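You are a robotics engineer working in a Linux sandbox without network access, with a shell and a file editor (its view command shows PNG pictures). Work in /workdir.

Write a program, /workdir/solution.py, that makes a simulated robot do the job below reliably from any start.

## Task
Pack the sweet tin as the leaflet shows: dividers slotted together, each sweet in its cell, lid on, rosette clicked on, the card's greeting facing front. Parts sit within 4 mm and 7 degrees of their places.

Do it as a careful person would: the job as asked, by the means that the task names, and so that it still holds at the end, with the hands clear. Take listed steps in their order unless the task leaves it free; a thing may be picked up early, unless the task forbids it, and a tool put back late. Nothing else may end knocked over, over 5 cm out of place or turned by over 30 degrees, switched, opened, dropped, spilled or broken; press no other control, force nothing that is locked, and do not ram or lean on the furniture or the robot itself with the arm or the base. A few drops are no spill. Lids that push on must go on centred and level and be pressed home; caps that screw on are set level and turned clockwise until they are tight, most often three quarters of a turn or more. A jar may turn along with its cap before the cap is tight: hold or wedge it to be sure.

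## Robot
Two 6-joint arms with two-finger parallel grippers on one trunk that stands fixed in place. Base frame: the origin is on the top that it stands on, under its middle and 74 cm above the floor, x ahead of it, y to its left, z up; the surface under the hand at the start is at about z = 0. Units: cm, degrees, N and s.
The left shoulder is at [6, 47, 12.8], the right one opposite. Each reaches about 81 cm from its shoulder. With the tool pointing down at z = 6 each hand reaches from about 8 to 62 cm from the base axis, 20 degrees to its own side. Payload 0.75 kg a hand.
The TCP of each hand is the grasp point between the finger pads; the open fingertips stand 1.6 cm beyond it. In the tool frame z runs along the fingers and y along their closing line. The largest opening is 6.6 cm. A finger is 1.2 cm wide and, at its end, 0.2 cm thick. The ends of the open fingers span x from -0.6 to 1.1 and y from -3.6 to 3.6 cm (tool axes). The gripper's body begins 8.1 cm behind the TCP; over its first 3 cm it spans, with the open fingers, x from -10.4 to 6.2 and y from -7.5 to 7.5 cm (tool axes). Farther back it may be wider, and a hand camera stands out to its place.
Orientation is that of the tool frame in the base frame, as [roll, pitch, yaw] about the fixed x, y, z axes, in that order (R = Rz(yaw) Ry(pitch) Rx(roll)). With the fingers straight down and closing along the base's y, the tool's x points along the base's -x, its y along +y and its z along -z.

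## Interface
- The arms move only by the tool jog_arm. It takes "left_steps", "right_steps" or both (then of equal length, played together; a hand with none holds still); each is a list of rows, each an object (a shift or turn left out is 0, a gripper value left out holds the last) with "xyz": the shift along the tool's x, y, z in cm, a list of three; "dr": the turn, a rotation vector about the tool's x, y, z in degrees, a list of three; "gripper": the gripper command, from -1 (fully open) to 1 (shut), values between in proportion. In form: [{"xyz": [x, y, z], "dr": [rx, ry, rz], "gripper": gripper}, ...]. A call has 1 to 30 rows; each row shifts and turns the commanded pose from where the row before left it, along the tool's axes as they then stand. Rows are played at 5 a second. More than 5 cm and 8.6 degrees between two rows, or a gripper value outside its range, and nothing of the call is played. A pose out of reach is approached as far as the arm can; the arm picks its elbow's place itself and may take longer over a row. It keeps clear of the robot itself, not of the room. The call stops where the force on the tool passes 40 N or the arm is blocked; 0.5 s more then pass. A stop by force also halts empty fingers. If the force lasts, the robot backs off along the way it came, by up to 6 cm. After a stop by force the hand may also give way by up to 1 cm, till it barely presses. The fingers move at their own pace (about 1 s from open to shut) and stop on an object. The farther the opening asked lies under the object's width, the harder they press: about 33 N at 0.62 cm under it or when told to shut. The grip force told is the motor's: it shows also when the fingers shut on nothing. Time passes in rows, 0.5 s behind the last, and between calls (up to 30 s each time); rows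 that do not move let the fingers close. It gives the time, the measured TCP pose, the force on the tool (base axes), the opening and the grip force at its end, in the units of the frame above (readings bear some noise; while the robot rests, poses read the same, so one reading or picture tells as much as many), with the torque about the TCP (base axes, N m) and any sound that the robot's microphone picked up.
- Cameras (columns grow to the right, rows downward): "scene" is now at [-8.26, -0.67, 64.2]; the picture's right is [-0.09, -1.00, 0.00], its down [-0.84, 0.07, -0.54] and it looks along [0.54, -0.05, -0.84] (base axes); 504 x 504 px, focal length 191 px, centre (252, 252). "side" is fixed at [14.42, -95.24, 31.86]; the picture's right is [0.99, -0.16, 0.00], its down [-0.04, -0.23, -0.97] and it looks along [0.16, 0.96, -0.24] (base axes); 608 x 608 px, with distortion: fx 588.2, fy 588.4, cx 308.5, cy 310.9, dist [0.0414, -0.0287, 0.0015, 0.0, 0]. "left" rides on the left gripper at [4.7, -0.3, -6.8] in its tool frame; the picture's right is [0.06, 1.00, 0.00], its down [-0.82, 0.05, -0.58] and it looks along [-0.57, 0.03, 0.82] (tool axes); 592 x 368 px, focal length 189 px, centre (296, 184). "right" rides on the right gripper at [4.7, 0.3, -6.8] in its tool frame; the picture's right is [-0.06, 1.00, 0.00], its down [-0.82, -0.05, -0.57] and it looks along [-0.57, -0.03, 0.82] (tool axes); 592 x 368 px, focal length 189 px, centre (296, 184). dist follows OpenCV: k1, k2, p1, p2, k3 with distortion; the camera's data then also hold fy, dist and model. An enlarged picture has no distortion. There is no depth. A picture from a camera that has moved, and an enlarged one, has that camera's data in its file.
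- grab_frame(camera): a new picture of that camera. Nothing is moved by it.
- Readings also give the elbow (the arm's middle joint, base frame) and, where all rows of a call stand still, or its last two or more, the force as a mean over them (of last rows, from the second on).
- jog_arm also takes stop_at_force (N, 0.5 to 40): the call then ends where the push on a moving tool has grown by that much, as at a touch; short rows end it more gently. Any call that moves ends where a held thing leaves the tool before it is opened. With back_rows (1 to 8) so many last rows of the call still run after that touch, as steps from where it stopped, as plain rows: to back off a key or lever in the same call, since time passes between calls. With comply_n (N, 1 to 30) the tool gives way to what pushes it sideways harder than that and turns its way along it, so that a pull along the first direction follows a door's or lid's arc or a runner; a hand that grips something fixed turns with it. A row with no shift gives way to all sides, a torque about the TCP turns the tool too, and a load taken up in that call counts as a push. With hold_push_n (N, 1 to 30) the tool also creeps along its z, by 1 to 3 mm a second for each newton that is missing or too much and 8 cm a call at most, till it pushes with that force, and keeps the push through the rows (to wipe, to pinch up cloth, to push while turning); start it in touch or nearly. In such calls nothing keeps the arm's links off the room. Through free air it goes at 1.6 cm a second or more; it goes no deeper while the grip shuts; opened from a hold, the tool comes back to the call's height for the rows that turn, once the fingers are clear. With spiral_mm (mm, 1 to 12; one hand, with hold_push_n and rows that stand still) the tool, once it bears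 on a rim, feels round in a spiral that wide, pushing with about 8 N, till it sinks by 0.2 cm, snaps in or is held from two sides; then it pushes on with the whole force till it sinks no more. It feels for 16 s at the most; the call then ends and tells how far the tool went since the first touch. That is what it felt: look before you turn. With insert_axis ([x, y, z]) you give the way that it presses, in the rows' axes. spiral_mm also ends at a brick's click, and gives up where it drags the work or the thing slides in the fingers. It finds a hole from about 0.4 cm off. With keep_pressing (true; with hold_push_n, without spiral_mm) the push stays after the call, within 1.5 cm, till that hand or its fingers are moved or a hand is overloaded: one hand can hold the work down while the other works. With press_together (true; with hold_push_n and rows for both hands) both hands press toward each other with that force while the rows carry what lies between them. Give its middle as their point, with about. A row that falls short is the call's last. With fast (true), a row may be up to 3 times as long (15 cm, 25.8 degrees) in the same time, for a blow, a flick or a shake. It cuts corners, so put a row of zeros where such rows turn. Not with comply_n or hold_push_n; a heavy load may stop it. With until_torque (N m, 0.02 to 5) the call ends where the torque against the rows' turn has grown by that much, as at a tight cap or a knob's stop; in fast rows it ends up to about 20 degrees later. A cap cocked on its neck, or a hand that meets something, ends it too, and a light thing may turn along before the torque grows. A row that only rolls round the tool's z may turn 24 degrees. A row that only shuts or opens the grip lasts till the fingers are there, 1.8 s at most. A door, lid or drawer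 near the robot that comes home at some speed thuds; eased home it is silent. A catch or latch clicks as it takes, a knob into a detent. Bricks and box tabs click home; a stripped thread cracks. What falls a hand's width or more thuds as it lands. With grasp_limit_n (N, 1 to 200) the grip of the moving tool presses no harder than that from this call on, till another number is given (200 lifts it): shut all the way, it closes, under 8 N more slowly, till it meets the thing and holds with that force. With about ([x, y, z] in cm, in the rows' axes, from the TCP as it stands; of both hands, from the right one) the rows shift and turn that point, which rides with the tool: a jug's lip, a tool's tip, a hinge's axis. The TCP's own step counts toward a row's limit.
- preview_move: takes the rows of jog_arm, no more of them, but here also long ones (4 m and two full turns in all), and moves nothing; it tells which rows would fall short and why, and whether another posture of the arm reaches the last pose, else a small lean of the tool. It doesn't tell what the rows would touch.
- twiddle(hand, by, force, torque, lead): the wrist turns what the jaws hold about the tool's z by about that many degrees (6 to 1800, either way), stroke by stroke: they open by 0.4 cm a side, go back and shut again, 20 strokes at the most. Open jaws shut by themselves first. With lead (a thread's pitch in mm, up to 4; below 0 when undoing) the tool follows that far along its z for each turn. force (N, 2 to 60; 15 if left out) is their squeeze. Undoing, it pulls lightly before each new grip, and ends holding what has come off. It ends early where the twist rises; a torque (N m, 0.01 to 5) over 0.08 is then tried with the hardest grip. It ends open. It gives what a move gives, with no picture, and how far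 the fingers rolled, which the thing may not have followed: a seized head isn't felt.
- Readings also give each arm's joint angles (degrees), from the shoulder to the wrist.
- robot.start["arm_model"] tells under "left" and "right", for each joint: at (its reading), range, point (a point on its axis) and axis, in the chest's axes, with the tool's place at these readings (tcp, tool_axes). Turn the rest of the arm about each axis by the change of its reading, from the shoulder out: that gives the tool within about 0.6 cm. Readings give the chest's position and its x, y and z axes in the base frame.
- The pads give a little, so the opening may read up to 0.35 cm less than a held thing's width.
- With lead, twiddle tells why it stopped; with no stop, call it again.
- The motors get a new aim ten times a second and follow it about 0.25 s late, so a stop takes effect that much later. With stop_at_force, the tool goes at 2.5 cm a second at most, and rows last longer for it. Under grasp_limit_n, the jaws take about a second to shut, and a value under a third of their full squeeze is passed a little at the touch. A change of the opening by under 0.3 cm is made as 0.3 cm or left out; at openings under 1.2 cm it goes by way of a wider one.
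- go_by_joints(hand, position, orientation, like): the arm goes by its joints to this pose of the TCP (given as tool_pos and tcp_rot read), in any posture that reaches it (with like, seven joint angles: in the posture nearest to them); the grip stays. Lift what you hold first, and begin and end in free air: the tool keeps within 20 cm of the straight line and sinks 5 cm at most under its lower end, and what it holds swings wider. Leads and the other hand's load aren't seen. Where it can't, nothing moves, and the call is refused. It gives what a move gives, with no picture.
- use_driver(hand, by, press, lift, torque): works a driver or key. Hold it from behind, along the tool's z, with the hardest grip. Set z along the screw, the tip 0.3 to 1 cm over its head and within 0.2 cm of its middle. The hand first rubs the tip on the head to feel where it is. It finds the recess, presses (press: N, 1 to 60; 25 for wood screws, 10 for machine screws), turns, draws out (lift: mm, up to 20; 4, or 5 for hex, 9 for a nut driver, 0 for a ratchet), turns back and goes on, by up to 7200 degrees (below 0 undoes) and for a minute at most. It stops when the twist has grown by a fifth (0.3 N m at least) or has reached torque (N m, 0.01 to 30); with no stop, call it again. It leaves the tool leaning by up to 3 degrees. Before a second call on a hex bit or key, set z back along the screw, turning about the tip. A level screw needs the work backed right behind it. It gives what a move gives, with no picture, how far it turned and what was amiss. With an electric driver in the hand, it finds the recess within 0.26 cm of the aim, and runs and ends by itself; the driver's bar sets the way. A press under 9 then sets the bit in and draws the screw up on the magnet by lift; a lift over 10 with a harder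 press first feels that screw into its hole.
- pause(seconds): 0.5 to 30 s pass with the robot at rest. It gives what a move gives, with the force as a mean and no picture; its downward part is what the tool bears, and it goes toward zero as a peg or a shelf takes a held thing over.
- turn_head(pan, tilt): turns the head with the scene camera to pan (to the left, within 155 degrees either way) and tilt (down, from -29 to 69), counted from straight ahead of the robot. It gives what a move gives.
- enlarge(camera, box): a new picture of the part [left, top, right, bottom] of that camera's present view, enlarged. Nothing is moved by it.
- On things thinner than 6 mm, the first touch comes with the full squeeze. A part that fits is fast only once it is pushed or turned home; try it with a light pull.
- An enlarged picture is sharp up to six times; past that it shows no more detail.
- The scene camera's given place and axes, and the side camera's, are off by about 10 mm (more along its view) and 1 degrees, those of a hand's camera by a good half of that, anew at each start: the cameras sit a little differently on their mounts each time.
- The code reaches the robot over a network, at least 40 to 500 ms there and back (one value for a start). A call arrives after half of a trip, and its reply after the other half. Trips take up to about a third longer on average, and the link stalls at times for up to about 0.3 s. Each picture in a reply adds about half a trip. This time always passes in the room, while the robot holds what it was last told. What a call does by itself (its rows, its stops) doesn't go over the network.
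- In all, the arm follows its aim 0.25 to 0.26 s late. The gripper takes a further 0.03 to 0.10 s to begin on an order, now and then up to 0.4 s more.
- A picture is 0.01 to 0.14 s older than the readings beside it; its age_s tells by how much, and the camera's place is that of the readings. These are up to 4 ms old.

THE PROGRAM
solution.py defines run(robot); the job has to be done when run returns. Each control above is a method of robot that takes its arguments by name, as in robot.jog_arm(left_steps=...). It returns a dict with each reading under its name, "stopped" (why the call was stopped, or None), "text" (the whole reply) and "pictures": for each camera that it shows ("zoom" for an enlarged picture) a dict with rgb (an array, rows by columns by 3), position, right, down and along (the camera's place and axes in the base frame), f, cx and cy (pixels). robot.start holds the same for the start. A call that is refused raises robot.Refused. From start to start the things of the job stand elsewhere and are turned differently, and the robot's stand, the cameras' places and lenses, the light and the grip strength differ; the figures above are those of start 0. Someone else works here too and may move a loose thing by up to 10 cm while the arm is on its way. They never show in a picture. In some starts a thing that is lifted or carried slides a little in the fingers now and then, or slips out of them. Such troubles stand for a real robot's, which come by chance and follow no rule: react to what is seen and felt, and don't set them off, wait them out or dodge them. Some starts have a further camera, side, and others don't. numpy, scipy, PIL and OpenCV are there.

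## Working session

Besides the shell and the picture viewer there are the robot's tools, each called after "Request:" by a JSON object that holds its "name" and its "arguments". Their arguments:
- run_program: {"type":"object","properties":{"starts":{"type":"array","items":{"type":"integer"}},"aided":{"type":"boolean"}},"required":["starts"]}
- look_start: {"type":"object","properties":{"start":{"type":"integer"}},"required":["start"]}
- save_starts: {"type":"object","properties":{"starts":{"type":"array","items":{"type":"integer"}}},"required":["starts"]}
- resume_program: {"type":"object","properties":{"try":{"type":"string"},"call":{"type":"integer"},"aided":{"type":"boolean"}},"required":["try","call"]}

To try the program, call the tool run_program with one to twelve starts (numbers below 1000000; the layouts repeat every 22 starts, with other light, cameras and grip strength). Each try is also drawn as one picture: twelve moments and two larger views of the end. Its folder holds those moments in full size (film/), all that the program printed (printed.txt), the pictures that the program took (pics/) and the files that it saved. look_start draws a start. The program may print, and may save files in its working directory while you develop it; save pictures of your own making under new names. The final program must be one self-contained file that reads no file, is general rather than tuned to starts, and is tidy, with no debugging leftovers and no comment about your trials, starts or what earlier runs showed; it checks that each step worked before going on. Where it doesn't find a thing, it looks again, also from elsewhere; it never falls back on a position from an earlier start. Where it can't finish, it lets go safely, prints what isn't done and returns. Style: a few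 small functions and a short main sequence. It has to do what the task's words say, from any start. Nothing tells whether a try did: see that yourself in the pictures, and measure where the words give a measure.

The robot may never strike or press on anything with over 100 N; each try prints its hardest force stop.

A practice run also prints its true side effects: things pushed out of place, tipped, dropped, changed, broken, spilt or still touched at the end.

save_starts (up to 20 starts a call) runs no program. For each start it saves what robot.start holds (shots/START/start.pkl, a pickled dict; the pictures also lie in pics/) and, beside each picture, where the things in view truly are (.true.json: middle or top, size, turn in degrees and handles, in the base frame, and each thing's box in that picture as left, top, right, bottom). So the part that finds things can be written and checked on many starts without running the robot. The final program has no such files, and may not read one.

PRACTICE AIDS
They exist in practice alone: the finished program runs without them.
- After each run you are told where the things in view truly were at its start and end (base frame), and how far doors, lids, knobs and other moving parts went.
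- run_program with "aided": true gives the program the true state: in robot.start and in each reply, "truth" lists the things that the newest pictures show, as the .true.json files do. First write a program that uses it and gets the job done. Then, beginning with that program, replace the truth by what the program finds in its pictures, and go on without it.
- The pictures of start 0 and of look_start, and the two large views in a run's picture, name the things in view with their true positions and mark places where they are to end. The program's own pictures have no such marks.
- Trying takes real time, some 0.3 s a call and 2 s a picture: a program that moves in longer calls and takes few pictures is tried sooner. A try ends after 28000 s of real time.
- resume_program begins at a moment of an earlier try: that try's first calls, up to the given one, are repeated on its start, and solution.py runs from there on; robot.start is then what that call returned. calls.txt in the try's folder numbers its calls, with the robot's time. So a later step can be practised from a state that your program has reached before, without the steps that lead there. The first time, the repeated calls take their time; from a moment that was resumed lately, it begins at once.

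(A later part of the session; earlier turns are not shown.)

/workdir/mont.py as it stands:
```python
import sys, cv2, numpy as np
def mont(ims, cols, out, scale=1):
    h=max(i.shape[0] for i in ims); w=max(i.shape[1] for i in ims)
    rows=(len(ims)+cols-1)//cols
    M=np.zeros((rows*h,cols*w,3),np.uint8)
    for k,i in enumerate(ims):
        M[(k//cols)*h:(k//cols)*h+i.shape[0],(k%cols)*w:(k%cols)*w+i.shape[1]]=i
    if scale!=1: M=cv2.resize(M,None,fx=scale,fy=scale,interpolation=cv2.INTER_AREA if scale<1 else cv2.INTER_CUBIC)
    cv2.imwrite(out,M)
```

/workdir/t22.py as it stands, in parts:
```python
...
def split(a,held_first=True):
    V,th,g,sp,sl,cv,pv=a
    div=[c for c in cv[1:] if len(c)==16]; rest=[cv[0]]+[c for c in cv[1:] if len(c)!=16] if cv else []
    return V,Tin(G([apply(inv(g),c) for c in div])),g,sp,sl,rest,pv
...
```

```bash
cd /workdir; cat divstat.py; cat dev/dbg.py; ls runs | tail -30
```

```text
import re,glob,sys,numpy as np
for f in sorted(sum([glob.glob(f'runs/{r}*/printed.txt') for r in sys.argv[1:]],[])):
    out=[];cur=None;prev=''
    for l in open(f):
        if l.startswith('plan'): cur=l.split()[1] if 'divider' in l else None; out.append(' | '+cur[0].upper() if cur else '')
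        if not cur: continue
        if l.startswith('stage') and prev.startswith('down') or l.startswith('TROUBLE') and prev.startswith('down'):
            d=np.array(re.findall(r'\[([^\]]*)\]',prev)[0].split(),float); out.append(' b%.1f'%d[2])
        if l.startswith('inspect'):
            d=np.array(re.findall(r'\[([^\]]*)\]',l)[-1].split(),float); e=np.array(re.findall(r'\[([^\]]*)\]',last)[0].split(),float); out.append(' ok(x%.2f y%.2f z%.2f)'%(e[0],e[1],e[2]))
        if l.startswith('down'): last=l
        if not l.startswith('  #'): prev=l
    print(f[5:17],''.join(out))
from sol import *
import pickle, json, glob, sys
sys.path.insert(0,'/workdir')
from mont import mont
np.set_printoptions(precision=2,suppress=True,linewidth=180)
def bgr(view,scale=1): return cv2.resize(np.clip(view.rgb[...,::-1],0,255).astype(np.uint8),None,fx=scale,fy=scale,interpolation=cv2.INTER_CUBIC)
def dot(im,p,c,scale,r=1): cv2.circle(im,tuple(np.round((p+.5)*scale-.5).astype(int).tolist()),r,c,-1)
def draw(view,fit=None,scale=1,im=None):
    if im is None: im=bgr(view,scale)
    for t in getattr(fit,'traces',[]):
        if t.view is view:
            for p,e in zip(view.pixels(apply(fit.pose,t.points)),t.misses(fit.pose)): dot(im,p,(0,255,0) if abs(e)<.6 else (255,255,0) if e>0 else (255,0,255),scale,0 if scale<2 else 1)
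    return im
def draw_model(view,thing,T,scale=1,im=None,c=(255,0,0)):
    if im is None: im=bgr(view,scale)
    P=np.vstack([outline(view,m.parts((inv(T)@view.place)[:3,3]),T)[0] for m in (thing,*thing.fittings)])
    for p in view.pixels(apply(T,P)): dot(im,p,c,scale,0 if scale<2 else 1)
    return im
def truth(n):
    T={}
    for f in glob.glob(f'/workdir/shots/{n%22}/pics/*.true.json'):
        for t in json.load(open(f))['things']: T[(t['name'],tuple(t['centre']))]=t
    return list(T.values())
def load(run): return pickle.load(open(glob.glob(f'/workdir/runs/{run}*/log.pkl')[0],'rb'))
def scene_views(n):
    log=load(f'007_start{n}'); P=[list(r['pictures'].values())[0] for k,_,r,_ in log if k in('grab_frame','enlarge')]
    S=Camera(None); V=[S.view(p) for p in P]
    c=search(V[:1],TIN,(30,0),(22,25),cell=.3); S.balance(V[0],c[0]); V=[S.view(p) for p in P]
    f=Fit(V[1:],TIN,c[0],FREE,1.5); S.levelling=on_table(f.pose)@inv(f.pose)
    return [S.view(p) for p in P],on_table(f.pose),f
def sdf(view,parts,T,px):
    out=[]
    for p in parts:
        c=in_front(apply(inv(view.place)@T,p))
        if len(c)<3: continue
        a=view.project(c); a=a[cv2.convexHull(a.astype(np.float32),returnPoints=False)[:,0]]
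        d=np.roll(a,-1,0)-a; n=d[:,::-1]*[1,-1]/(norm(d,axis=1)[:,None]+1e-9)
        out.append((px@n.T-(a*n).sum(1)).max(1))
    return np.min(out,0)
def shape_fit(groups,make,p0,spread,rounds=4,slack=.6,ps=.3):
    """groups: list of [views, pose]"""
    p0=np.array(p0,float); p=p0.copy(); n=len(p); T0=[g[1] for g in groups]; X=np.zeros((len(groups),6))
    for it in range(rounds):
        th=make(*p); data=[]; fits=[]
        for g,(V,T) in enumerate(groups):
            T=T0[g]@pose(*X[g]); f=Fit(V,th,T,np.zeros(6),slack); fits.append(f)
            for v in V:
                P,N=outline(v,th.parts((inv(T)@v.place)[:3,3]),T); u=th.shows(P,(inv(T)@v.place)[:3,3]); P,N=P[u],N[u]
                if len(P)==0: continue
                px=v.pixels(apply(T,P)); off,_=find_edges(v,px,N,th,max(3,int(slack/2**it*v.f/norm((inv(T)@v.place)[:3,3])))); ok=np.isfinite(off)
                data.append((g,v,(px+N*off[:,None])[ok]))
        def fun(z):
            th=make(*(p0+z[:n])); return np.concatenate([sdf(v,th.parts((inv(T0[g])@v.place)[:3,3]),T0[g]@pose(*z[n+6*g:n+6*g+6]),px) for g,v,px in data])
        z,A=least_squares(fun,np.r_[p-p0,X.ravel()],np.r_[np.ones(n)*ps,np.tile(np.maximum(spread,1e-3),len(groups))],max(1.5,8/2**it),4)
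        p=p0+z[:n]; X=z[n:].reshape(-1,6); r=fun(z)
    print('shape',np.round(p,3).tolist(),len(r),(abs(r)<1.5).mean().round(2),r[abs(r)<1.5].std().round(2))
    return make(*p),[T@pose(*x) for T,x in zip(T0,X)]
def mosaics():
    for d in sorted(glob.glob('/workdir/runs/014_*')+glob.glob('/workdir/runs/007_*'),key=lambda d:int(d.split('start')[1])):
        log=pickle.load(open(d+'/log.pkl','rb'))
        yield int(d.split('start')[1]),[list(r['pictures'].values())[0] for k,_,r,_ in log if k in('grab_frame','enlarge')],d
import sol, os
TR={'n':0,'on':True}
def keep(v):
    if not hasattr(v,'file') or not os.path.exists(f'fits/{v.file}'):
        TR['v']=TR.get('v',0)+1; v.file=f"v{TR['v']}.png"; cv2.imwrite('fits/'+v.file,v.rgb.round().clip(0,255).astype(np.uint8),[cv2.IMWRITE_PNG_COMPRESSION,1])
    return v.file,v.f,v.centre,v.place,v.robot_row
def note(f,views,thing,guess,spread,slack=1.,covers=(),pivot=(0,0,0),enough=0,also=()):
    if not TR['on'] or isinstance(thing,Fingers): return
    TR['n']+=1; os.makedirs('fits',exist_ok=True)
    if len(views)<=3: print(f"  #{TR['n']} {thing.name} q{f.quality:.2f} w{min(f.shares):.2f} n{f.seen} d",twist(inv(guess)@f.pose))
    elif f.quality>.5: print(f"  #{TR['n']} scene {thing.name} q{f.quality:.2f} n{f.seen}",twist(f.pose)[[0,1,2,5]])
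    pickle.dump(([keep(v) for v in views],thing.name if not thing.fittings else (thing.name,thing.fittings[0].bodies),guess,spread,slack,list(covers),pivot),open(f"fits/{TR['n']}.pkl",'wb'))
def trace():
    init,best=sol.Fit.__init__,sol.best_fit
    def new(self,*a,**k):
        init(self,*a,**k); note(self,*a,**k)
    def newbest(*a,**k):
        on=TR['on']; TR['on']=False
        try: f=best(*a,**k)
        finally: TR['on']=on
        note(f,*a,**k); return f
    sol.Fit.__init__=new; sol.best_fit=newbest
def checkpoints(robot):
    persist=sol.persist
    def new(bench,*a):
        persist(bench,*a); views=bench.views; tiles=bench.tiles; bench.views=[]; bench.tiles=[]; loose=bench.loose; bench.loose={}
        W=[(c,c.wide) for c in (bench.scene,*[x.camera for x in bench.arms])]
        for c,_ in W: c.wide=None
        save_state(robot,bench,'s%d'%len(bench.packed)); bench.views=views; bench.tiles=tiles; bench.loose=loose
        for c,w in W: c.wide=w
        sys.stdout.flush()
    sol.persist=new
def go_on(robot,run,k):
    call=int([l for l in open(glob.glob(f'/workdir/runs/{run}*/printed.txt')[0]) if l.startswith(f'STATE s{k} ')][0].split()[3])
    b=load_state(robot,run,f's{k}',call)
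    for a in b.arms: a.take(robot.jog_arm(left_steps=[{}]))
    return b
def things(): return {t.name:t for t in (TIN,GlazedTin(),CLOSED_TIN,LID,CARD,LONG,SHORT,ROSETTE,*SWEETS.values())}
def refit(run,k):
    V,name,guess,spread,slack,covers,P=pickle.load(open(glob.glob(f'/workdir/runs/{run}*/fits/{k}.pkl')[0],'rb'))
    d=glob.glob(f'/workdir/runs/{run}*/fits/')[0]
    W=V; V=[View({'rgb':cv2.imread(d+a) if isinstance(a,str) else a,'f':f,'cx':c[0]+.5,'cy':c[1]+.5},p) for a,f,c,p,*_ in V]
    for v,w in zip(V,W): v.robot_row=w[4] if len(w)>4 else 0
    if isinstance(name,str): th=things()[name]
    elif isinstance(name,tuple): th=(Tin if name[0]=='tin' else GlazedTin)(Grid([])); th.fittings[0].bodies=name[1]
    else: th=Tin(Grid([])); th.fittings[0].bodies=name
    return V,th,guess,spread,slack,covers,P
def show(run,ks,cols=3,scale=1,out='/workdir/v/a.png'):
    ims=[]
    for k in ks:
        a=refit(run,k); f=best_fit(*a)
        for v in a[0]:
            im=draw_model(v,a[1],f.pose,scale); im=draw(v,f,scale,im); cv2.putText(im,f'{k} q{f.quality:.2f}',(5,15),0,.5,(0,255,255)); ims.append(im)
    mont(ims,cols,out)
def save_state(robot,bench,tag,**extra):
    objs=[bench,bench.scene,*bench.arms,*[a.camera for a in bench.arms]]
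    for o in objs: o.robot=None
    pickle.dump((bench,extra,TR['n']),open(f'state_{tag}.pkl','wb'))
    for o in objs: o.robot=robot
    print('STATE',tag,'call',len(robot.log)-1+TR.get('base',0),'time',max(a.reply['time'] for a in bench.arms))
def load_state(robot,run,tag,call=0):
    TR['base']=call
    bench,extra,n=pickle.load(open(glob.glob(f'/workdir/runs/{run}*/state_{tag}.pkl')[0],'rb'))
    for o in [bench,bench.scene,*bench.arms,*[a.camera for a in bench.arms]]: o.robot=robot
    T=things(); bench.packed=[(T[t.name],p) for t,p in bench.packed]; bench.loose={T[t.name]:v for t,v in bench.loose.items()}
    for a in bench.arms: a.load=getattr(a,"load",None); a.command=None; a.heard=""; a.last_held=getattr(a,"last_held",(0,np.zeros(3)))
    bench.tiles=getattr(bench,'tiles',[]); bench.ready=getattr(bench,'ready',True); bench.tried=[]; bench.errand=getattr(bench,'errand',None)
    if bench.errand: bench.errand.thing=T[bench.errand.thing.name]
    return bench
def basin(run,k,amp,n=10,spread=None,slack=None):
    V,th,g,sp,sl,cv,pv=refit(run,k); rng=np.random.default_rng(0)
    sp=sp if spread is None else spread; sl=slack or sl
    f0=Fit(V,th,g,sp,sl,cv,pv); print(k,th.name,'q%.2f'%f0.quality,f0.seen,twist(inv(g)@f0.pose),f0.doubt)
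    F=[Fit(V,th,f0.pose@pose(*rng.uniform(-1,1,6)*amp),sp,sl,cv,pv) for _ in range(n)]
    print('   ',' '.join(f'{f.quality*100:.0f}:{apart(th,f.pose,f0.pose):.2f}' for f in F))
import functools
@functools.lru_cache(None)
def pic_files(run):
    F=sorted([f for f in glob.glob(f'/workdir/runs/{run}*/pics/*.png') if '/000_' not in f],key=lambda f:int(f.split('/')[-1].split('_')[0]))
    K=[i for i,l in enumerate(load(run)) if l[0] in('grab_frame','enlarge')]
    return dict(zip(K,F))
def pic(run,call):
    f=pic_files(run)[call]
    p=json.load(open(f[:-4]+'.json')); p['rgb']=cv2.imread(f)[...,::-1]; return p
def draw_lie(v,th,T,scale=1):
    im=bgr(v,scale); P,N,K,_=th.skin(); W=apply(T,P); vis=((v.place[:3,3]-W)*(N@T[:3,:3].T)).sum(1)>0
    for p,k in zip(v.pixels(W[vis]),K[vis]): dot(im,p,[(255,0,0),(0,255,255),(255,0,255)][k],scale,1)
    return im
def tip(T): return np.degrees(np.arccos(T[2,2])).round(0), np.degrees(np.arctan2(T[1,2],T[0,2])).round(0)
def show_lies(items,out='/workdir/v/a.png',mask=True,redo=False,scale=.5):
    ims=[]
    for run,k in items:
        V,th,L,near,_,others,s=refit(run,k)
        W=refit(run,k)[0]
        if redo: L,s=lie(W,th,near,_,[(things()[n],T) for n,T in others]); print(run,k,th.name,L[:3,3],tip(L),s.round(1))
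        for v in V:
            im=draw_lie(v,th,L); m=np.zeros(v.rgb.shape,np.uint8); m[...,1]=255*(th.colour(v.rgb)>0); m[...,2]=255*(blend(v.rgb,*th.garnish)>0); m[...,0]=255*robot_black(v.rgb)
            c=v.pixels(L[:3,3]); r=3.6*v.f/norm(L[:3,3]-v.place[:3,3]); M=np.array([[100/r,0,100-c[0]*100/r],[0,100/r,100-c[1]*100/r]])
            im=cv2.warpAffine(bgr(v),M,(200,200),flags=cv2.INTER_AREA); P,N,K,_=th.skin(); X=apply(L,P); vis=((v.place[:3,3]-X)*(N@L[:3,:3].T)).sum(1)>0
            for p,kk in zip(v.pixels(X[vis])@M[:,:2].T+M[:,2],K[vis]): dot(im,p,[(255,0,0),(0,255,255),(255,0,255)][kk],1,0)
            ims+=[im]+[cv2.warpAffine(m,M,(200,200))]*mask
        ims+=[ims[-1]*0]*((3-len(V))*(1+mask))
    mont(ims,6,out)
046_start84
046_start88
046_start91
046_start97
047_start107
047_start108
047_start109
047_start110
047_start111
047_start112
047_start113
047_start114
048_start113
048_start115
048_start116
048_start117
048_start118
048_start119
048_start120
048_start121
049_start118
049_start122
049_start123
049_start124
049_start125
049_start126
049_start127
049_start128
050_start124
051_start124
```

```bash
cd /workdir; cat src/c_vision.py
```

```text
# ---------------------------------------------------------------- seeing

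class View:
    """A picture, the place of its camera, and the first row in which the robot may hide things."""

    def __init__(self, picture, place, gains=1.):
        self.rgb, self.f, self.place = (picture['rgb'] * gains).astype(np.float32, order='C'), picture['f'], place
        self.centre = np.array([picture['cx'], picture['cy']]) - 0.5
        self.size, self.gains, self.robot_row = np.array(self.rgb.shape[1::-1]), gains, 0

    def project(self, points):
        """Pixels of points given in the camera's frame."""
        return self.centre + self.f * points[..., :2] / np.maximum(points[..., 2:], 0.3)

    def pixels(self, points):
        return self.project(apply(inv(self.place), points))

    def takes_in(self, point):
        return (abs(self.pixels(point) - self.size / 2) < self.size / 2).all()

    def colours(self, pixels):
        return sample(self.rgb, pixels)


def sample(image, pixels):
    return cv2.remap(image, pixels.astype(np.float32), None, cv2.INTER_LINEAR)


def read_place(picture):
    return frame(picture['position'], np.transpose([picture['right'], picture['down'], picture['along']]))


def box(xs, ys, zs):
    return np.array([[x, y, z] for x in xs for y in ys for z in zs], float)


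def rings(*radii_and_heights, count=28):
    turn = np.linspace(0, 2 * np.pi, count, endpoint=False)
    return np.vstack([np.c_[r * np.cos(turn), r * np.sin(turn), 0 * turn + z] for r, z in radii_and_heights])


def bodies(things):
    """The convex bodies, in the room, of things at their poses."""
    return [apply(T, part) for thing, T in things for part in thing.parts(np.zeros(3))]


def in_front(points, near=0.8):
    """The corners of a convex body, cut off just before the lens."""
    ahead = points[:, 2] > near
    a, b = points[ahead][:, None], points[~ahead][None]
    cuts = a + (b - a) * (near - a[..., 2:]) / (b[..., 2:] - a[..., 2:])
    return np.vstack([points[ahead], cuts.reshape(-1, 3)])


def outline(view, parts, T, covers=()):
    """Points (in the thing's frame) along the silhouette of convex parts at T, their outward normals,
    and the number of the straight edge of each. What lies over covers (convex bodies) is left out."""
    to_camera = inv(view.place) @ T
    bodies = [apply(to_camera, p) for p in parts] + [apply(inv(view.place), c) for c in covers]
    hulls, points, normals, edges = [], [np.zeros((0, 3))], [np.zeros((0, 2))], [np.zeros(0, int)]
    for k, corners in enumerate(map(in_front, bodies)):
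        if len(corners) < 3:
            continue
        corners = corners[cv2.convexHull(view.project(corners).astype(np.float32), returnPoints=False)[:, 0]]
        start = view.project(corners)
        side = np.roll(start, -1, 0) - start
        length = norm(side, axis=1) + 1e-9
        normal = side[:, ::-1] * [1, -1] / length[:, None]
        hulls.append((k, normal, (start * normal).sum(1)))
        if k < len(parts):
            run = np.r_[0, np.cumsum(length)]
            at = np.arange(1.5, run[-1], 3)
            e = np.searchsorted(run, at) - 1
            a, b, t = corners[e], np.roll(corners, -1, 0)[e], ((at - run[e]) / length[e])[:, None]
            wa, wb = (1 - t) / a[:, 2:], t / b[:, 2:]
            points.append((a * wa + b * wb) / (wa + wb))
            normals.append(normal[e])
            edges.append(1000 * k + e)
    points, normals, edges = np.vstack(points), np.vstack(normals), np.concatenate(edges)
    pixels = view.project(points)
    free = ((pixels > 4) & (pixels < view.size - 5)).all(1)
    for k, normal, level in hulls:
        free[free] = (edges[free] // 1000 == k) | (((pixels + normals)[free] @ normal.T - level).max(1) > 1)
    return apply(inv(to_camera), points[free]), normals[free], edges[free]


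def robot_black(rgb, level=58):
    return (rgb.max(-1) < level) & (np.ptp(rgb, axis=-1) < 11)


def find_edges(view, pixels, normals, thing, reach):
    """How far along each normal the thing ends (NaN if not within reach), and if the robot hides it."""
    steps = np.arange(-reach - 3.5, reach + 3.6, 0.5)
    rgb = view.colours(pixels[:, None] + normals[:, None] * steps[:, None])
    fall, rows = thing.ends(rgb[:, :-6], rgb[:, 6:]), np.arange(len(pixels))
    merit = np.minimum(fall, 0.6 * fall.max(1, keepdims=True)) * (1.5 - abs(steps[3:-3]) / (reach + 2))
    at = np.argmax(merit + 0.05 * fall, 1) + 3
    for _ in range(2):
        at = np.clip(at, 4, len(steps) - 5)
        window = rgb[rows[:, None], at[:, None] + np.arange(-4, 5)]
        contrast = window[:, :1] - window[:, -1:]
        share = ((window - window[:, -1:]) * contrast).sum(2) / ((contrast ** 2).sum(2) + 1e-6)
        offset = steps[at] - 2.25 + 0.5 * np.clip(share, 0, 1).sum(1)
        at = np.round(2 * (offset - steps[0])).astype(int)
    found, hidden = fall.max(1) > 0, np.zeros(len(pixels), bool)
    if not isinstance(thing, Fingers):
        hidden = np.where(found, robot_black(window[:, -1]), robot_black(rgb[:, len(steps) // 2], 100))
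        hidden &= pixels[:, 1] + found * offset * normals[:, 1] > view.robot_row
    return np.where(found & ~hidden, offset, np.nan), hidden


class Trace:
    """A thing's silhouette at T in one picture, and where edges are found up to slack cm from it.

    The points of a long straight edge err alike, so they share the weight of a few; weights have one
    column for the edges that tell the thing's x and one for its y."""

    def __init__(self, view, thing, T, covers, slack):
        eye = (inv(T) @ view.place)[:3, 3]
        points, normals, edges = outline(view, thing.parts(eye), T, covers)
        used = thing.shows(points, eye)
        points, normals, edges = points[used], normals[used], edges[used]
        reach = np.clip(round(max(slack, thing.roughness) * view.f / norm(eye)), 2, 80)
        pixels, offset, hidden = view.pixels(apply(T, points)), np.zeros(0), np.zeros(0, bool)
        if used.any():
            offset, hidden = find_edges(view, pixels, normals, thing, reach)
        moves = [abs(((view.pixels(apply(T, points + step)) - pixels) * normals).sum(1)) for step in np.eye(3)[:2] / 10]
        weights = np.eye(2)[np.argmax(moves, 0)] / np.hypot(1, np.bincount(edges, ~hidden)[edges] / 10)[:, None]
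        found = np.isfinite(offset)
        self.view, self.scale, self.seen, self.weight = view, reach / 2, (~hidden).sum(), weights[~hidden].sum(0)
        self.points, self.normals, self.weights = points[found], normals[found], weights[found]
        self.levels = ((pixels * normals).sum(1) + offset)[found]

    def misses(self, T):
        return ((self.view.pixels(apply(T, self.points)) * self.normals).sum(1) - self.levels) / self.scale


class Fit:
    """The pose near guess at which a thing's silhouette lies best on the pictures.

    spread is the doubt about the guess (cm and degrees, in the thing's frame), slack how far (cm)
    edges are looked for at first; quality is the share of the silhouette in sight that was found,
    and shares are the same for the edges that tell its x and for those that tell its y."""

    def __init__(self, views, thing, guess, spread, slack=1., covers=(), pivot=(0, 0, 0)):
        x, spread, members = np.zeros(6), np.maximum(spread, 1e-3) * 3., (thing, *thing.fittings)
        self.pose, self.quality, self.shares, self.seen, self.doubt = guess, 0., np.zeros(2), 0, spread

        def moved(x):
            return guess @ pose(*pivot) @ pose(*x) @ inv(pose(*pivot))

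        def misses(x):
            T = moved(x)
            return np.concatenate([trace.misses(T) for trace in traces])

        for share in (1, 1, 0.7, 0.4, 0.2, 0.1, 0, 0):
            traces = []
            for member in members:
                rest = [*covers, *bodies((other, self.pose) for other in members if other is not member)]
                traces += [Trace(view, member, self.pose, rest, share * slack) for view in views]
            weights, self.seen = np.concatenate([t.weights for t in traces]), sum(t.seen for t in traces)
            if len(weights) < 8:
                return
            x, information = least_squares(misses, x, spread, 1., weights.sum(1))
            self.pose = moved(x)
        self.traces = traces  #D
        found, in_sight = weights[abs(misses(x)) < 1.3].sum(0), sum(t.weight for t in traces)
        self.quality, self.shares = found.sum() / in_sight.sum() / thing.plainness, found / (in_sight + 2)
        self.doubt = np.sqrt(np.diag(inv(information + np.diag(1 / spread ** 2))))


def label_share(views, thing, T):
    """How much of the thing's label shows its ink with the thing at T; NaN if no view faces it."""
    shares = []
    for view in views:
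        eye = (inv(T) @ view.place)[:3, 3] - thing.label.mean(0)
        rgb = view.colours(view.pixels(apply(T, thing.label)[None]))[0]
        if eye @ thing.label_side > 0.2 * norm(eye) and robot_black(rgb).mean() < 0.3:
            shares.append(np.mean(thing.ink(rgb) > 0))
    return np.mean(shares) if shares else np.nan


def right_way_round(views, thing, T):
    """T or T turned half round, whichever has the label on the side where the pictures show it."""
    if thing.label is None:
        return T
    ways = [T, T @ pose(rz=180)]
    return ways[np.argmax(np.nan_to_num([label_share(views, thing, way) for way in ways], nan=0.04))]


def colour_map(views, colour, middle, half, height, cell):
    """Seen from above, at that height: 1 where that colour shows, -1 where another does, else 0."""
    xs, ys = (np.arange(m - h, m + h, cell) for m, h in zip(middle, half))
    points = np.stack([*np.meshgrid(xs, ys), np.full((len(ys), len(xs)), height)], -1)
    marks, nearest = np.zeros(points.shape[:2], np.float32), np.full(points.shape[:2], np.inf)
    for view in views:
        rgb, far = view.colours(view.pixels(points)), norm(points - view.place[:3, 3], axis=-1)
        shown = ~robot_black(rgb) & (far <= nearest)
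        marks[shown], nearest[shown] = np.sign(colour(rgb))[shown], far[shown]
    return points, marks


def search(views, thing, middle, half, avoid=(), cell=0.2, most=8, least=0.25, lift=0.):
    """Poses in a region, lift cm above the thing's usual height and the likeliest first, at which its
    colour fills its footprint."""
    margin = thing.extent[0] / 2 + 2
    points, marks = colour_map(views, thing.colour, middle, np.add(half, margin), thing.map_height + lift, cell)
    for T, extent in avoid:
        marks[(abs(apply(inv(T), points)[..., :2]) < np.divide(extent, 2)).all(-1)] = -1
    span = np.arange(-int(margin / cell), int(margin / cell) + 1) * cell
    grid = np.stack([*np.meshgrid(span, span), np.zeros((len(span), len(span)))], -1)
    yaws = np.arange(0, 180, 3) if thing.extent[0] != thing.extent[1] else [0]
    scores = []
    for yaw in yaws:
        inside, around = thing.footprint(apply(pose(rz=-yaw), grid))
        kernel = (inside / inside.sum() - around / around.sum()) / 2
        scores.append(cv2.filter2D(marks, -1, kernel.astype(np.float32), borderType=cv2.BORDER_CONSTANT))
    best, turn = np.max(scores, 0), np.argmax(scores, 0)
    best[(abs(points[..., :2] - middle) > half).any(-1)] = 0
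    found = []
    while len(found) < most and best.max() > least:
        at = np.unravel_index(best.argmax(), best.shape)
        found.append(pose(*points[at][:2], thing.rest_height + lift, rz=yaws[turn[at]]))
        best[(abs(apply(inv(found[-1]), points)[..., :2]) < np.maximum(np.divide(thing.extent, 2), 2)).all(-1)] = 0
    return found


def sharpness(views, body, T):
    """The share of the silhouette of a convex body at T along which the pictures show an edge."""
    steps = [[0]]
    for view in views:
        points, normals, _ = outline(view, [body], T)
        if len(points):
            out = normals[:, None] * 0.15 * view.f / norm((T - view.place)[:3, 3])
            pixels, on = view.pixels(apply(T, points))[:, None] + out * [[-1], [0], [1]], out[..., ::-1] * [1, -1]
            across, along = (norm(view.colours(pixels + step) - view.colours(pixels - step), axis=-1) for step in (out, on))
            rgb = view.colours(pixels)
            steps.append(((across - 2 * along) / (norm(rgb, axis=-1) + 30)).max(1)[~robot_black(rgb).any(1)])
    return np.mean(np.concatenate(steps) > 0.1)


def grain(view, point):
    """Which way lines run in the picture of things near that point: cosine and sine of twice their angle,
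    times how plain they are."""
    cm = view.f / norm(view.place[:3, 3] - point)
    down, right = np.gradient(cm * np.log(cv2.GaussianBlur(view.rgb.mean(-1), (0, 0), max(0.04 * cm, 0.7)) + 20))
    moments = cv2.GaussianBlur(np.dstack([down ** 2 - right ** 2, -2 * down * right, down ** 2 + right ** 2]), (0, 0), 0.1 * cm)
    return (moments[..., :2] / (moments[..., 2:] + 0.04)).astype(np.float32)


def agreement_chart(view, sweet, things):
    """How well each pixel goes with the parts of a sweet; it counts less where a known one of its kind shows."""
    weight = np.float32(~robot_black(view.rgb))
    for T in (T for thing, T in things if thing is sweet):
        corners = view.pixels(apply(T, rings((1.9, 0.8), (1.9, sweet.height + 0.1))))
        cv2.fillConvexPoly(weight, cv2.convexHull(corners.astype(np.int32)), 0.3)
    return np.float32(np.dstack(sweet.agreement(view.rgb)) * (weight * ~robot_black(view.rgb))[..., None])


def lie(views, sweet, near, floor, things):
    """How a sweet lies whose middle is about at near, among things and over a floor of that height: the pose
    of that middle, with z along the sweet's axis, and a score: the area (cm2) by which its colours and creases
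    agree with the pictures, times the sharpness of its outline."""
    views = [view for view in views if view.takes_in(near)] or views[:1]
    charts = [(view, agreement_chart(view, sweet, things), grain(view, near)) for view in views]
    (points, normals, kinds, creases), random = sweet.skin(), np.random.default_rng(0)
    creased = np.flatnonzero(creases)
    middles, axes = near + random.normal(size=(2400, 3)) * [0.8, 0.8, 1.2], random.normal(size=(2400, 3))
    for noise in np.geomspace(0.6, 0.04, 12):
        axes /= norm(axes, axis=1)[:, None]
        middles[:, 2] = np.clip(middles[:, 2], floor + 1.45, 5.8)
        turns = Rotation.from_euler('ZY', np.c_[np.arctan2(axes[:, 1], axes[:, 0]), np.arccos(axes[:, 2])]).as_matrix()
        spots = middles[:, None] + points @ turns.transpose(0, 2, 1)
        score = 8 * np.min([thing.distance(apply(inv(T), middles)) - 1.1 for thing, T in things], 0).clip(max=0)
        for view, colours, lines in charts:
            rays, pixels = view.place[:3, 3] - middles, view.pixels(spots)
            rays *= norm(view.place[:3, 3] - near) ** 2 / norm(rays, axis=1)[:, None] ** 3
            areas = np.maximum(np.einsum('ni,nij->nj', rays, turns) @ normals.T, 0)
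            agree = sample(colours, pixels)[:, range(len(kinds)), kinds]
            upward = np.exp(2j * np.angle((pixels[:, creased + sweet.meridians] - pixels[:, creased]) @ [1, 1j]))
            agree[:, creased] += (agree[:, creased] > 0) * creases[creased] * (sample(lines, pixels[:, creased]) @ [1, -1j] * upward).real
            score += (areas * agree).sum(1) / len(views)
        best = np.argsort(-score)[:60]
        found, area = frame(middles[best[0]], turns[best[0]]), score[best[0]]
        middles, axes = (a[best].repeat(12, 0) + noise * random.normal(size=(720, 3)) for a in (middles, axes))
        axes[::2] += 2 * (noise > 0.1) * random.normal(size=(360, 3))
    return found, area * sharpness(views, points, found)
```

```bash
cd /workdir; cat > ds2.py <<'E'
import re,glob,sys,numpy as np
np.set_printoptions(precision=2,suppress=True,linewidth=200)
def vec(l,k=0): return np.array(re.findall(r'\[([^\]]*)\]',l)[k].split(),float)
R=[]
for f in sorted(sum([glob.glob(f'runs/{r}*/printed.txt') for r in sys.argv[1:]],[])):
    cur=None;prev='';n=0
    for l in open(f):
        if l.startswith('plan'):
            cur=l.split()[1] if 'divider' in l else None; 
            if cur: side=l.split()[3]; P=vec(l,1); tilt=vec(l,2); n+=1; att=0; downs=[]; 
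        if not cur: continue
        if l.startswith('stage'):
            if prev.startswith('down'):
                R.append((f[5:17],cur,side,P,tilt,att,False,downs,held,lastmiss)); att+=1; downs=[]
            held=vec(l,1); lastmiss=vec(l,0)
        if l.startswith('TROUBLE') and prev.startswith('down'): R.append((f[5:17],cur,side,P,tilt,att,False,downs,held,lastmiss)); downs=[]
        if l.startswith('down'): downs.append((vec(l,0),vec(l,1)))
        if l.startswith('inspect') and downs: R.append((f[5:17],cur,side,P,tilt,att,True,downs,held,lastmiss,vec(l,-1))); downs=[]
        if not l.startswith('  #'): prev=l
import pickle; pickle.dump(R,open('ds2.pkl','wb'))
for kind in ('long','short'):
    for a in range(3):
        S=[r for r in R if r[1]==kind and r[5]==a]; print(kind,a,len(S),sum(r[6] for r in S))
for r in R:
    if r[1]=='short' and (not r[6] or r[5]>0): print(r[0],r[2][0],'P',r[3][[0,1,5]],'t',r[4][1],r[5],'OK ' if r[6] else 'bad',len(r[7]),r[7][-1][0],r[7][-1][1],'h',r[8][[0,2,4]])
E
python ds2.py 043 044 045 046 047 048 049 | cut -c1-190
```

```text
Traceback (most recent call last):
  File "/workdir/ds2.py", line 17, in <module>
    if l.startswith('down'): downs.append((vec(l,0),vec(l,1)))
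                                                    ~~~^^^^^
  File "/workdir/ds2.py", line 3, in vec
    def vec(l,k=0): return np.array(re.findall(r'\[([^\]]*)\]',l)[k].split(),float)
                           ~~~~~~~~^^^^^^^^^^^^^^^^^^^^^^^^^^^^^^^^^^^^^^^^^^^^^^^^
ValueError: could not convert string to float: '0.7,'
```

```bash
cd /workdir; sed -i "s/\[k\].split()/[k].replace(',',' ').split()/" ds2.py; python ds2.py 044 045 046 047 048 049 | cut -c1-190
```

```text
long 0 53 53
long 1 0 0
long 2 0 0
short 0 80 62
short 1 18 3
short 2 16 14
044_start106 r P [19.7   5.79  0.71] t -0.0 0 bad 2 [ 0.04  0.22  1.11  0.84 -0.19 -0.06] [0.6 2.6 8.3] h [ 3.4  -3.07  0.63]
044_start106 r P [19.7   5.79  0.71] t -0.0 1 bad 2 [ 0.    0.    1.11  0.43 -0.09  0.07] [-2.  -8.7  8.7] h [ 3.42 -3.03  0.03]
044_start106 r P [19.7   5.79  0.71] t -0.0 2 OK  2 [ 0.01 -0.02  0.17 -0.04 -0.1   0.06] [ 0.  -7.7 -2.3] h [ 3.44 -2.99 -0.6 ]
047_start107 r P [20.16 -2.56 -0.77] t -0.0 0 bad 2 [ 0.04  0.21  0.89  0.6  -0.05 -0.09] [-0.4  1.8 10.9] h [ 3.52 -2.96 -0.11]
047_start107 r P [20.16 -2.56 -0.77] t -0.0 1 bad 2 [ 0.05  0.02  0.97  0.53 -0.12  0.02] [-1.6 -5.2  9.3] h [ 3.54 -2.89 -0.82]
047_start107 r P [20.16 -2.56 -0.77] t -0.0 2 OK  2 [-0.01  0.04  0.    0.08 -0.08 -0.08] [0.2 0.6 0. ] h [ 3.55 -2.84 -1.21]
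047_start109 r P [20.07 -5.36  0.66] t -0.0 0 bad 2 [ 0.08  0.21  0.92  0.59 -0.18 -0.3 ] [-1.4 -2.9 11.1] h [ 3.55 -2.98 -0.06]
047_start109 r P [20.07 -5.36  0.66] t -0.0 1 OK  2 [-0.04  0.1   0.82  0.6  -0.11  0.  ] [-1.5 -1.  13.8] h [ 3.57 -2.91 -0.63]
047_start111 r P [20.27 -1.11 -0.46] t -0.0 0 bad 2 [-0.02  0.27  0.91  0.74 -0.03 -0.19] [ 0.2 -2.  10.1] h [ 3.54 -2.9   0.19]
047_start111 r P [20.27 -1.11 -0.46] t -0.0 1 bad 2 [ 0.04  0.01  0.96  0.58 -0.07  0.06] [-3.4 -8.8  8. ] h [ 3.63 -2.63 -2.99]
047_start111 r P [20.27 -1.11 -0.46] t -0.0 2 OK  2 [ 0.03  0.1   0.05  0.11 -0.06 -0.06] [ 0.7  0.  -0.2] h [ 3.64 -2.6  -3.34]
047_start112 r P [20.27 -2.25  0.  ] t -0.0 0 bad 2 [ 0.01  0.35  1.11  0.88 -0.16 -0.31] [-1.5 -2.3  8.5] h [ 3.45 -3.1   1.07]
047_start112 r P [20.27 -2.25  0.  ] t -0.0 1 bad 2 [ 0.01  0.21  1.22  0.54 -0.19 -0.45] [-1.3 -3.1 15.3] h [ 3.41 -3.19  2.32]
047_start112 r P [20.27 -2.25  0.  ] t -0.0 2 OK  2 [ 0.1   0.01  0.03 -0.21 -0.06 -0.08] [-0.2 -0.3 -1.5] h [ 3.48 -3.27  2.93]
047_start114 r P [20.15  5.36  0.5 ] t -0.0 0 bad 2 [ 0.05  0.26  1.02  0.79 -0.25 -0.17] [-0.6 -3.9  7.3] h [ 3.55 -2.84 -0.01]
047_start114 r P [20.15  5.36  0.5 ] t -0.0 1 OK  2 [ 0.08 -0.04  0.07 -0.07 -0.04 -0.1 ] [0.2 4.  3.3] h [ 3.57 -2.76 -0.23]
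047_start114 r P [20.35 -5.76  0.55] t -0.0 0 bad 2 [ 0.09  0.11  0.87  0.28 -0.14 -0.05] [ 0.1 -0.8  4.6] h [ 3.47 -2.92  0.34]
047_start114 r P [20.35 -5.76  0.55] t -0.0 1 bad 2 [ 0.05  0.2   1.07  0.8  -0.22 -0.28] [ 0.6  0.  15.2] h [ 3.47 -2.89  0.49]
047_start114 r P [20.35 -5.76  0.55] t -0.0 2 OK  2 [-0.01 -0.05  0.09  0.18 -0.13 -0.01] [ 0.8  1.6 -1.5] h [ 3.48 -2.84  0.33]
048_start116 r P [19.85  6.1   0.57] t -10.0 0 bad 2 [ 0.06  0.23  1.16  0.75 -0.47 -0.17] [-1.5 -6.5  8.4] h [ 3.22 -3.6  10.17]
048_start116 r P [19.85  6.1   0.57] t -10.0 1 bad 2 [ 0.04  0.06  1.05  0.52 -0.28 -0.05] [-0.4  6.2 10.9] h [ 3.26 -3.53  9.33]
048_start116 r P [19.85  6.1   0.57] t -10.0 2 OK  2 [-0.02  0.18  0.32  0.48 -0.03 -0.25] [0.1 5.9 3.2] h [ 3.29 -3.47  8.48]
048_start118 r P [20.2  -0.3   0.69] t -0.0 0 bad 2 [-0.    0.05  1.03  0.26 -0.18 -0.44] [-0.2 -1.9 11.4] h [ 3.53 -2.98  0.24]
048_start118 r P [20.2  -0.3   0.69] t -0.0 1 bad 2 [-0.   -0.02  1.15  0.41  0.01 -0.19] [ -3.4 -10.3  12.5] h [ 3.53 -2.93  0.47]
048_start118 r P [20.2  -0.3   0.69] t -0.0 2 OK  2 [0.01 0.15 0.14 0.1  0.14 0.15] [-0.1  0.3 -1.2] h [ 3.53 -2.9   0.6 ]
048_start121 r P [20.02  2.14 -0.49] t -0.0 0 bad 2 [ 0.03  0.26  1.05  0.88 -0.03 -0.2 ] [-0.8 -2.8  8.2] h [ 3.52 -2.93 -0.06]
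048_start121 r P [20.02  2.14 -0.49] t -0.0 1 bad 2 [ 0.1   0.3   1.15  0.94 -0.05 -0.09] [ 0.9  3.  12.3] h [ 3.53 -2.91 -0.05]
048_start121 r P [20.02  2.14 -0.49] t -0.0 2 OK  2 [-0.07  0.03  0.09  0.08 -0.11  0.2 ] [-0.1 -2.1 -0.3] h [ 3.54 -2.85 -0.47]
049_start118 r P [20.02  5.62  0.87] t -0.0 0 bad 2 [ 0.08  0.2   1.04  0.91 -0.38 -0.16] [-2.4 -7.5  5.7] h [ 3.57 -3.09  0.37]
049_start118 r P [20.02  5.62  0.87] t -0.0 1 bad 2 [ 0.03  0.11  1.16  0.71 -0.03  0.19] [-2.4 -6.1 10.1] h [ 3.57 -3.04  0.46]
049_start118 r P [20.02  5.62  0.87] t -0.0 2 OK  2 [-0.02  0.09  0.19  0.07  0.15 -0.02] [-1.  -7.5 -1.4] h [ 3.58 -2.96  0.06]
049_start118 r P [20.24 -5.47  1.22] t -0.0 0 bad 2 [-0.09  0.27  0.85  0.86 -0.02 -0.27] [-0.9  0.   6. ] h [ 3.43 -3.36  1.43]
049_start118 r P [20.24 -5.47  1.22] t -0.0 1 bad 2 [-0.1   0.28  1.13  1.19 -0.01 -0.29] [-2.1 -2.  15.2] h [ 3.52 -3.27 -0.23]
049_start118 r P [20.24 -5.47  1.22] t -0.0 2 OK  2 [ 0.01  0.18  0.47  0.34 -0.    0.15] [0.2 2.4 2.4] h [ 3.6  -3.18 -1.92]
049_start127 r P [20.04  2.23 -0.2 ] t -0.0 0 bad 2 [ 0.07  0.21  1.04  0.9  -0.18 -0.19] [-0.3 -2.4  6. ] h [ 3.41 -3.06  0.32]
049_start127 r P [20.04  2.23 -0.2 ] t -0.0 1 bad 2 [ 0.06  0.18  1.05  0.93 -0.12  0.05] [-1.8 -4.6  8.4] h [ 3.44 -3.   -0.55]
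049_start127 r P [20.04  2.23 -0.2 ] t -0.0 2 OK  2 [ 0.06  0.19  0.14  0.46 -0.04 -0.1 ] [ 0.9  2.4 -1.4] h [ 3.49 -2.85 -2.2 ]
049_start127 r P [20.05 -3.41 -0.04] t -0.0 0 bad 2 [ 0.04  0.24  0.91  0.85 -0.17 -0.08] [-0.2 -1.5  2.2] h [ 3.44 -2.97  0.24]
049_start127 r P [20.05 -3.41 -0.04] t -0.0 1 bad 2 [ 0.01  0.01  0.96  0.38 -0.15 -0.11] [-1.4 -9.1  8.7] h [ 3.48 -2.86 -1.03]
049_start127 r P [20.05 -3.41 -0.04] t -0.0 2 OK  2 [ 0.01  0.06  0.04 -0.16  0.01 -0.18] [1.2 4.1 1.2] h [ 3.6  -2.48 -5.57]
049_start128 r P [19.67  5.9   0.54] t -10.0 0 bad 2 [ 0.07  0.13  1.06  0.55 -0.26 -0.23] [-1.3 -5.6  9.1] h [ 3.62 -4.   10.21]
049_start128 r P [19.67  5.9   0.54] t -10.0 1 bad 2 [ 0.03  0.08  1.13  0.57 -0.15 -0.13] [ -1.8 -15.6   3.2] h [ 3.64 -3.97  9.88]
049_start128 r P [19.67  5.9   0.54] t -10.0 2 OK  2 [ 0.06  0.08  0.14  0.11 -0.11  0.07] [0.6 7.8 1.4] h [ 3.7  -3.85  8.66]
049_start128 r P [19.81 -4.98  0.63] t -0.0 0 bad 2 [-0.08  0.26  1.25  1.02 -0.26 -0.24] [-2.  -4.6 15.7] h [ 3.25 -2.86 -0.24]
049_start128 r P [19.81 -4.98  0.63] t -0.0 1 bad 1 [-0.    0.12  2.13  0.65 -0.07 -0.05] [1.  0.4 4.4] h [ 4.05 -2.8  -2.29]
049_start128 r P [19.81 -4.98  0.63] t -0.0 2 OK  2 [ 0.02  0.19  0.69  0.36 -0.23  0.22] [ 0.4  1.1 11.5] h [ 4.07 -2.76 -3.48]
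049_start128 r P [19.4  -5.53  0.62] t -0.0 0 bad 2 [-0.    0.35  1.32  1.12 -0.29  0.19] [-0.6  0.1 19. ] h [ 3.16 -3.04  0.04]
049_start128 r P [19.4  -5.53  0.62] t -0.0 1 bad 2 [-0.06 -0.02  1.05  0.3   0.01 -0.17] [-2.8 -6.5 14.8] h [ 3.53 -3.01 -0.43]
049_start128 r P [19.4  -5.53  0.62] t -0.0 2 bad 2 [ 0.08  0.14  0.97  0.71 -0.19  0.08] [-1.  -1.3 10.8] h [ 4.25 -2.91 -1.91]
049_start128 r P [19.4  -5.53  0.62] t -0.0 2 bad 2 [ 0.03  0.21  0.9   0.65 -0.05  0.32] [-0.6 -5.8 12.9] h [ 4.27 -2.85 -2.88]
049_start128 r P [19.4  -5.53  0.62] t -0.0 3 bad 1 [ 0.06  0.14  2.08  0.22 -0.22 -0.16] [ 0.6 -1.3  7.5] h [ 4.27 -2.8  -3.79]
049_start128 r P [19.4  -5.53  0.62] t -0.0 4 OK  2 [ 0.05  0.08  0.82  0.43 -0.21 -0.17] [ 0.8 -0.8 12.3] h [ 4.3  -2.69 -5.25]
049_start128 r P [18.97 -1.26  1.53] t -0.0 0 bad 1 [-0.03  0.23  2.35  0.58 -0.18 -0.07] [-2.1 -1.3  6.2] h [ 3.21 -2.93  0.04]
049_start128 r P [18.97 -1.26  1.53] t -0.0 1 OK  2 [ 0.06 -0.04  0.57  0.19 -0.19  0.1 ] [ 0.9 -6.   4.5] h [ 4.04 -2.89 -0.63]
```

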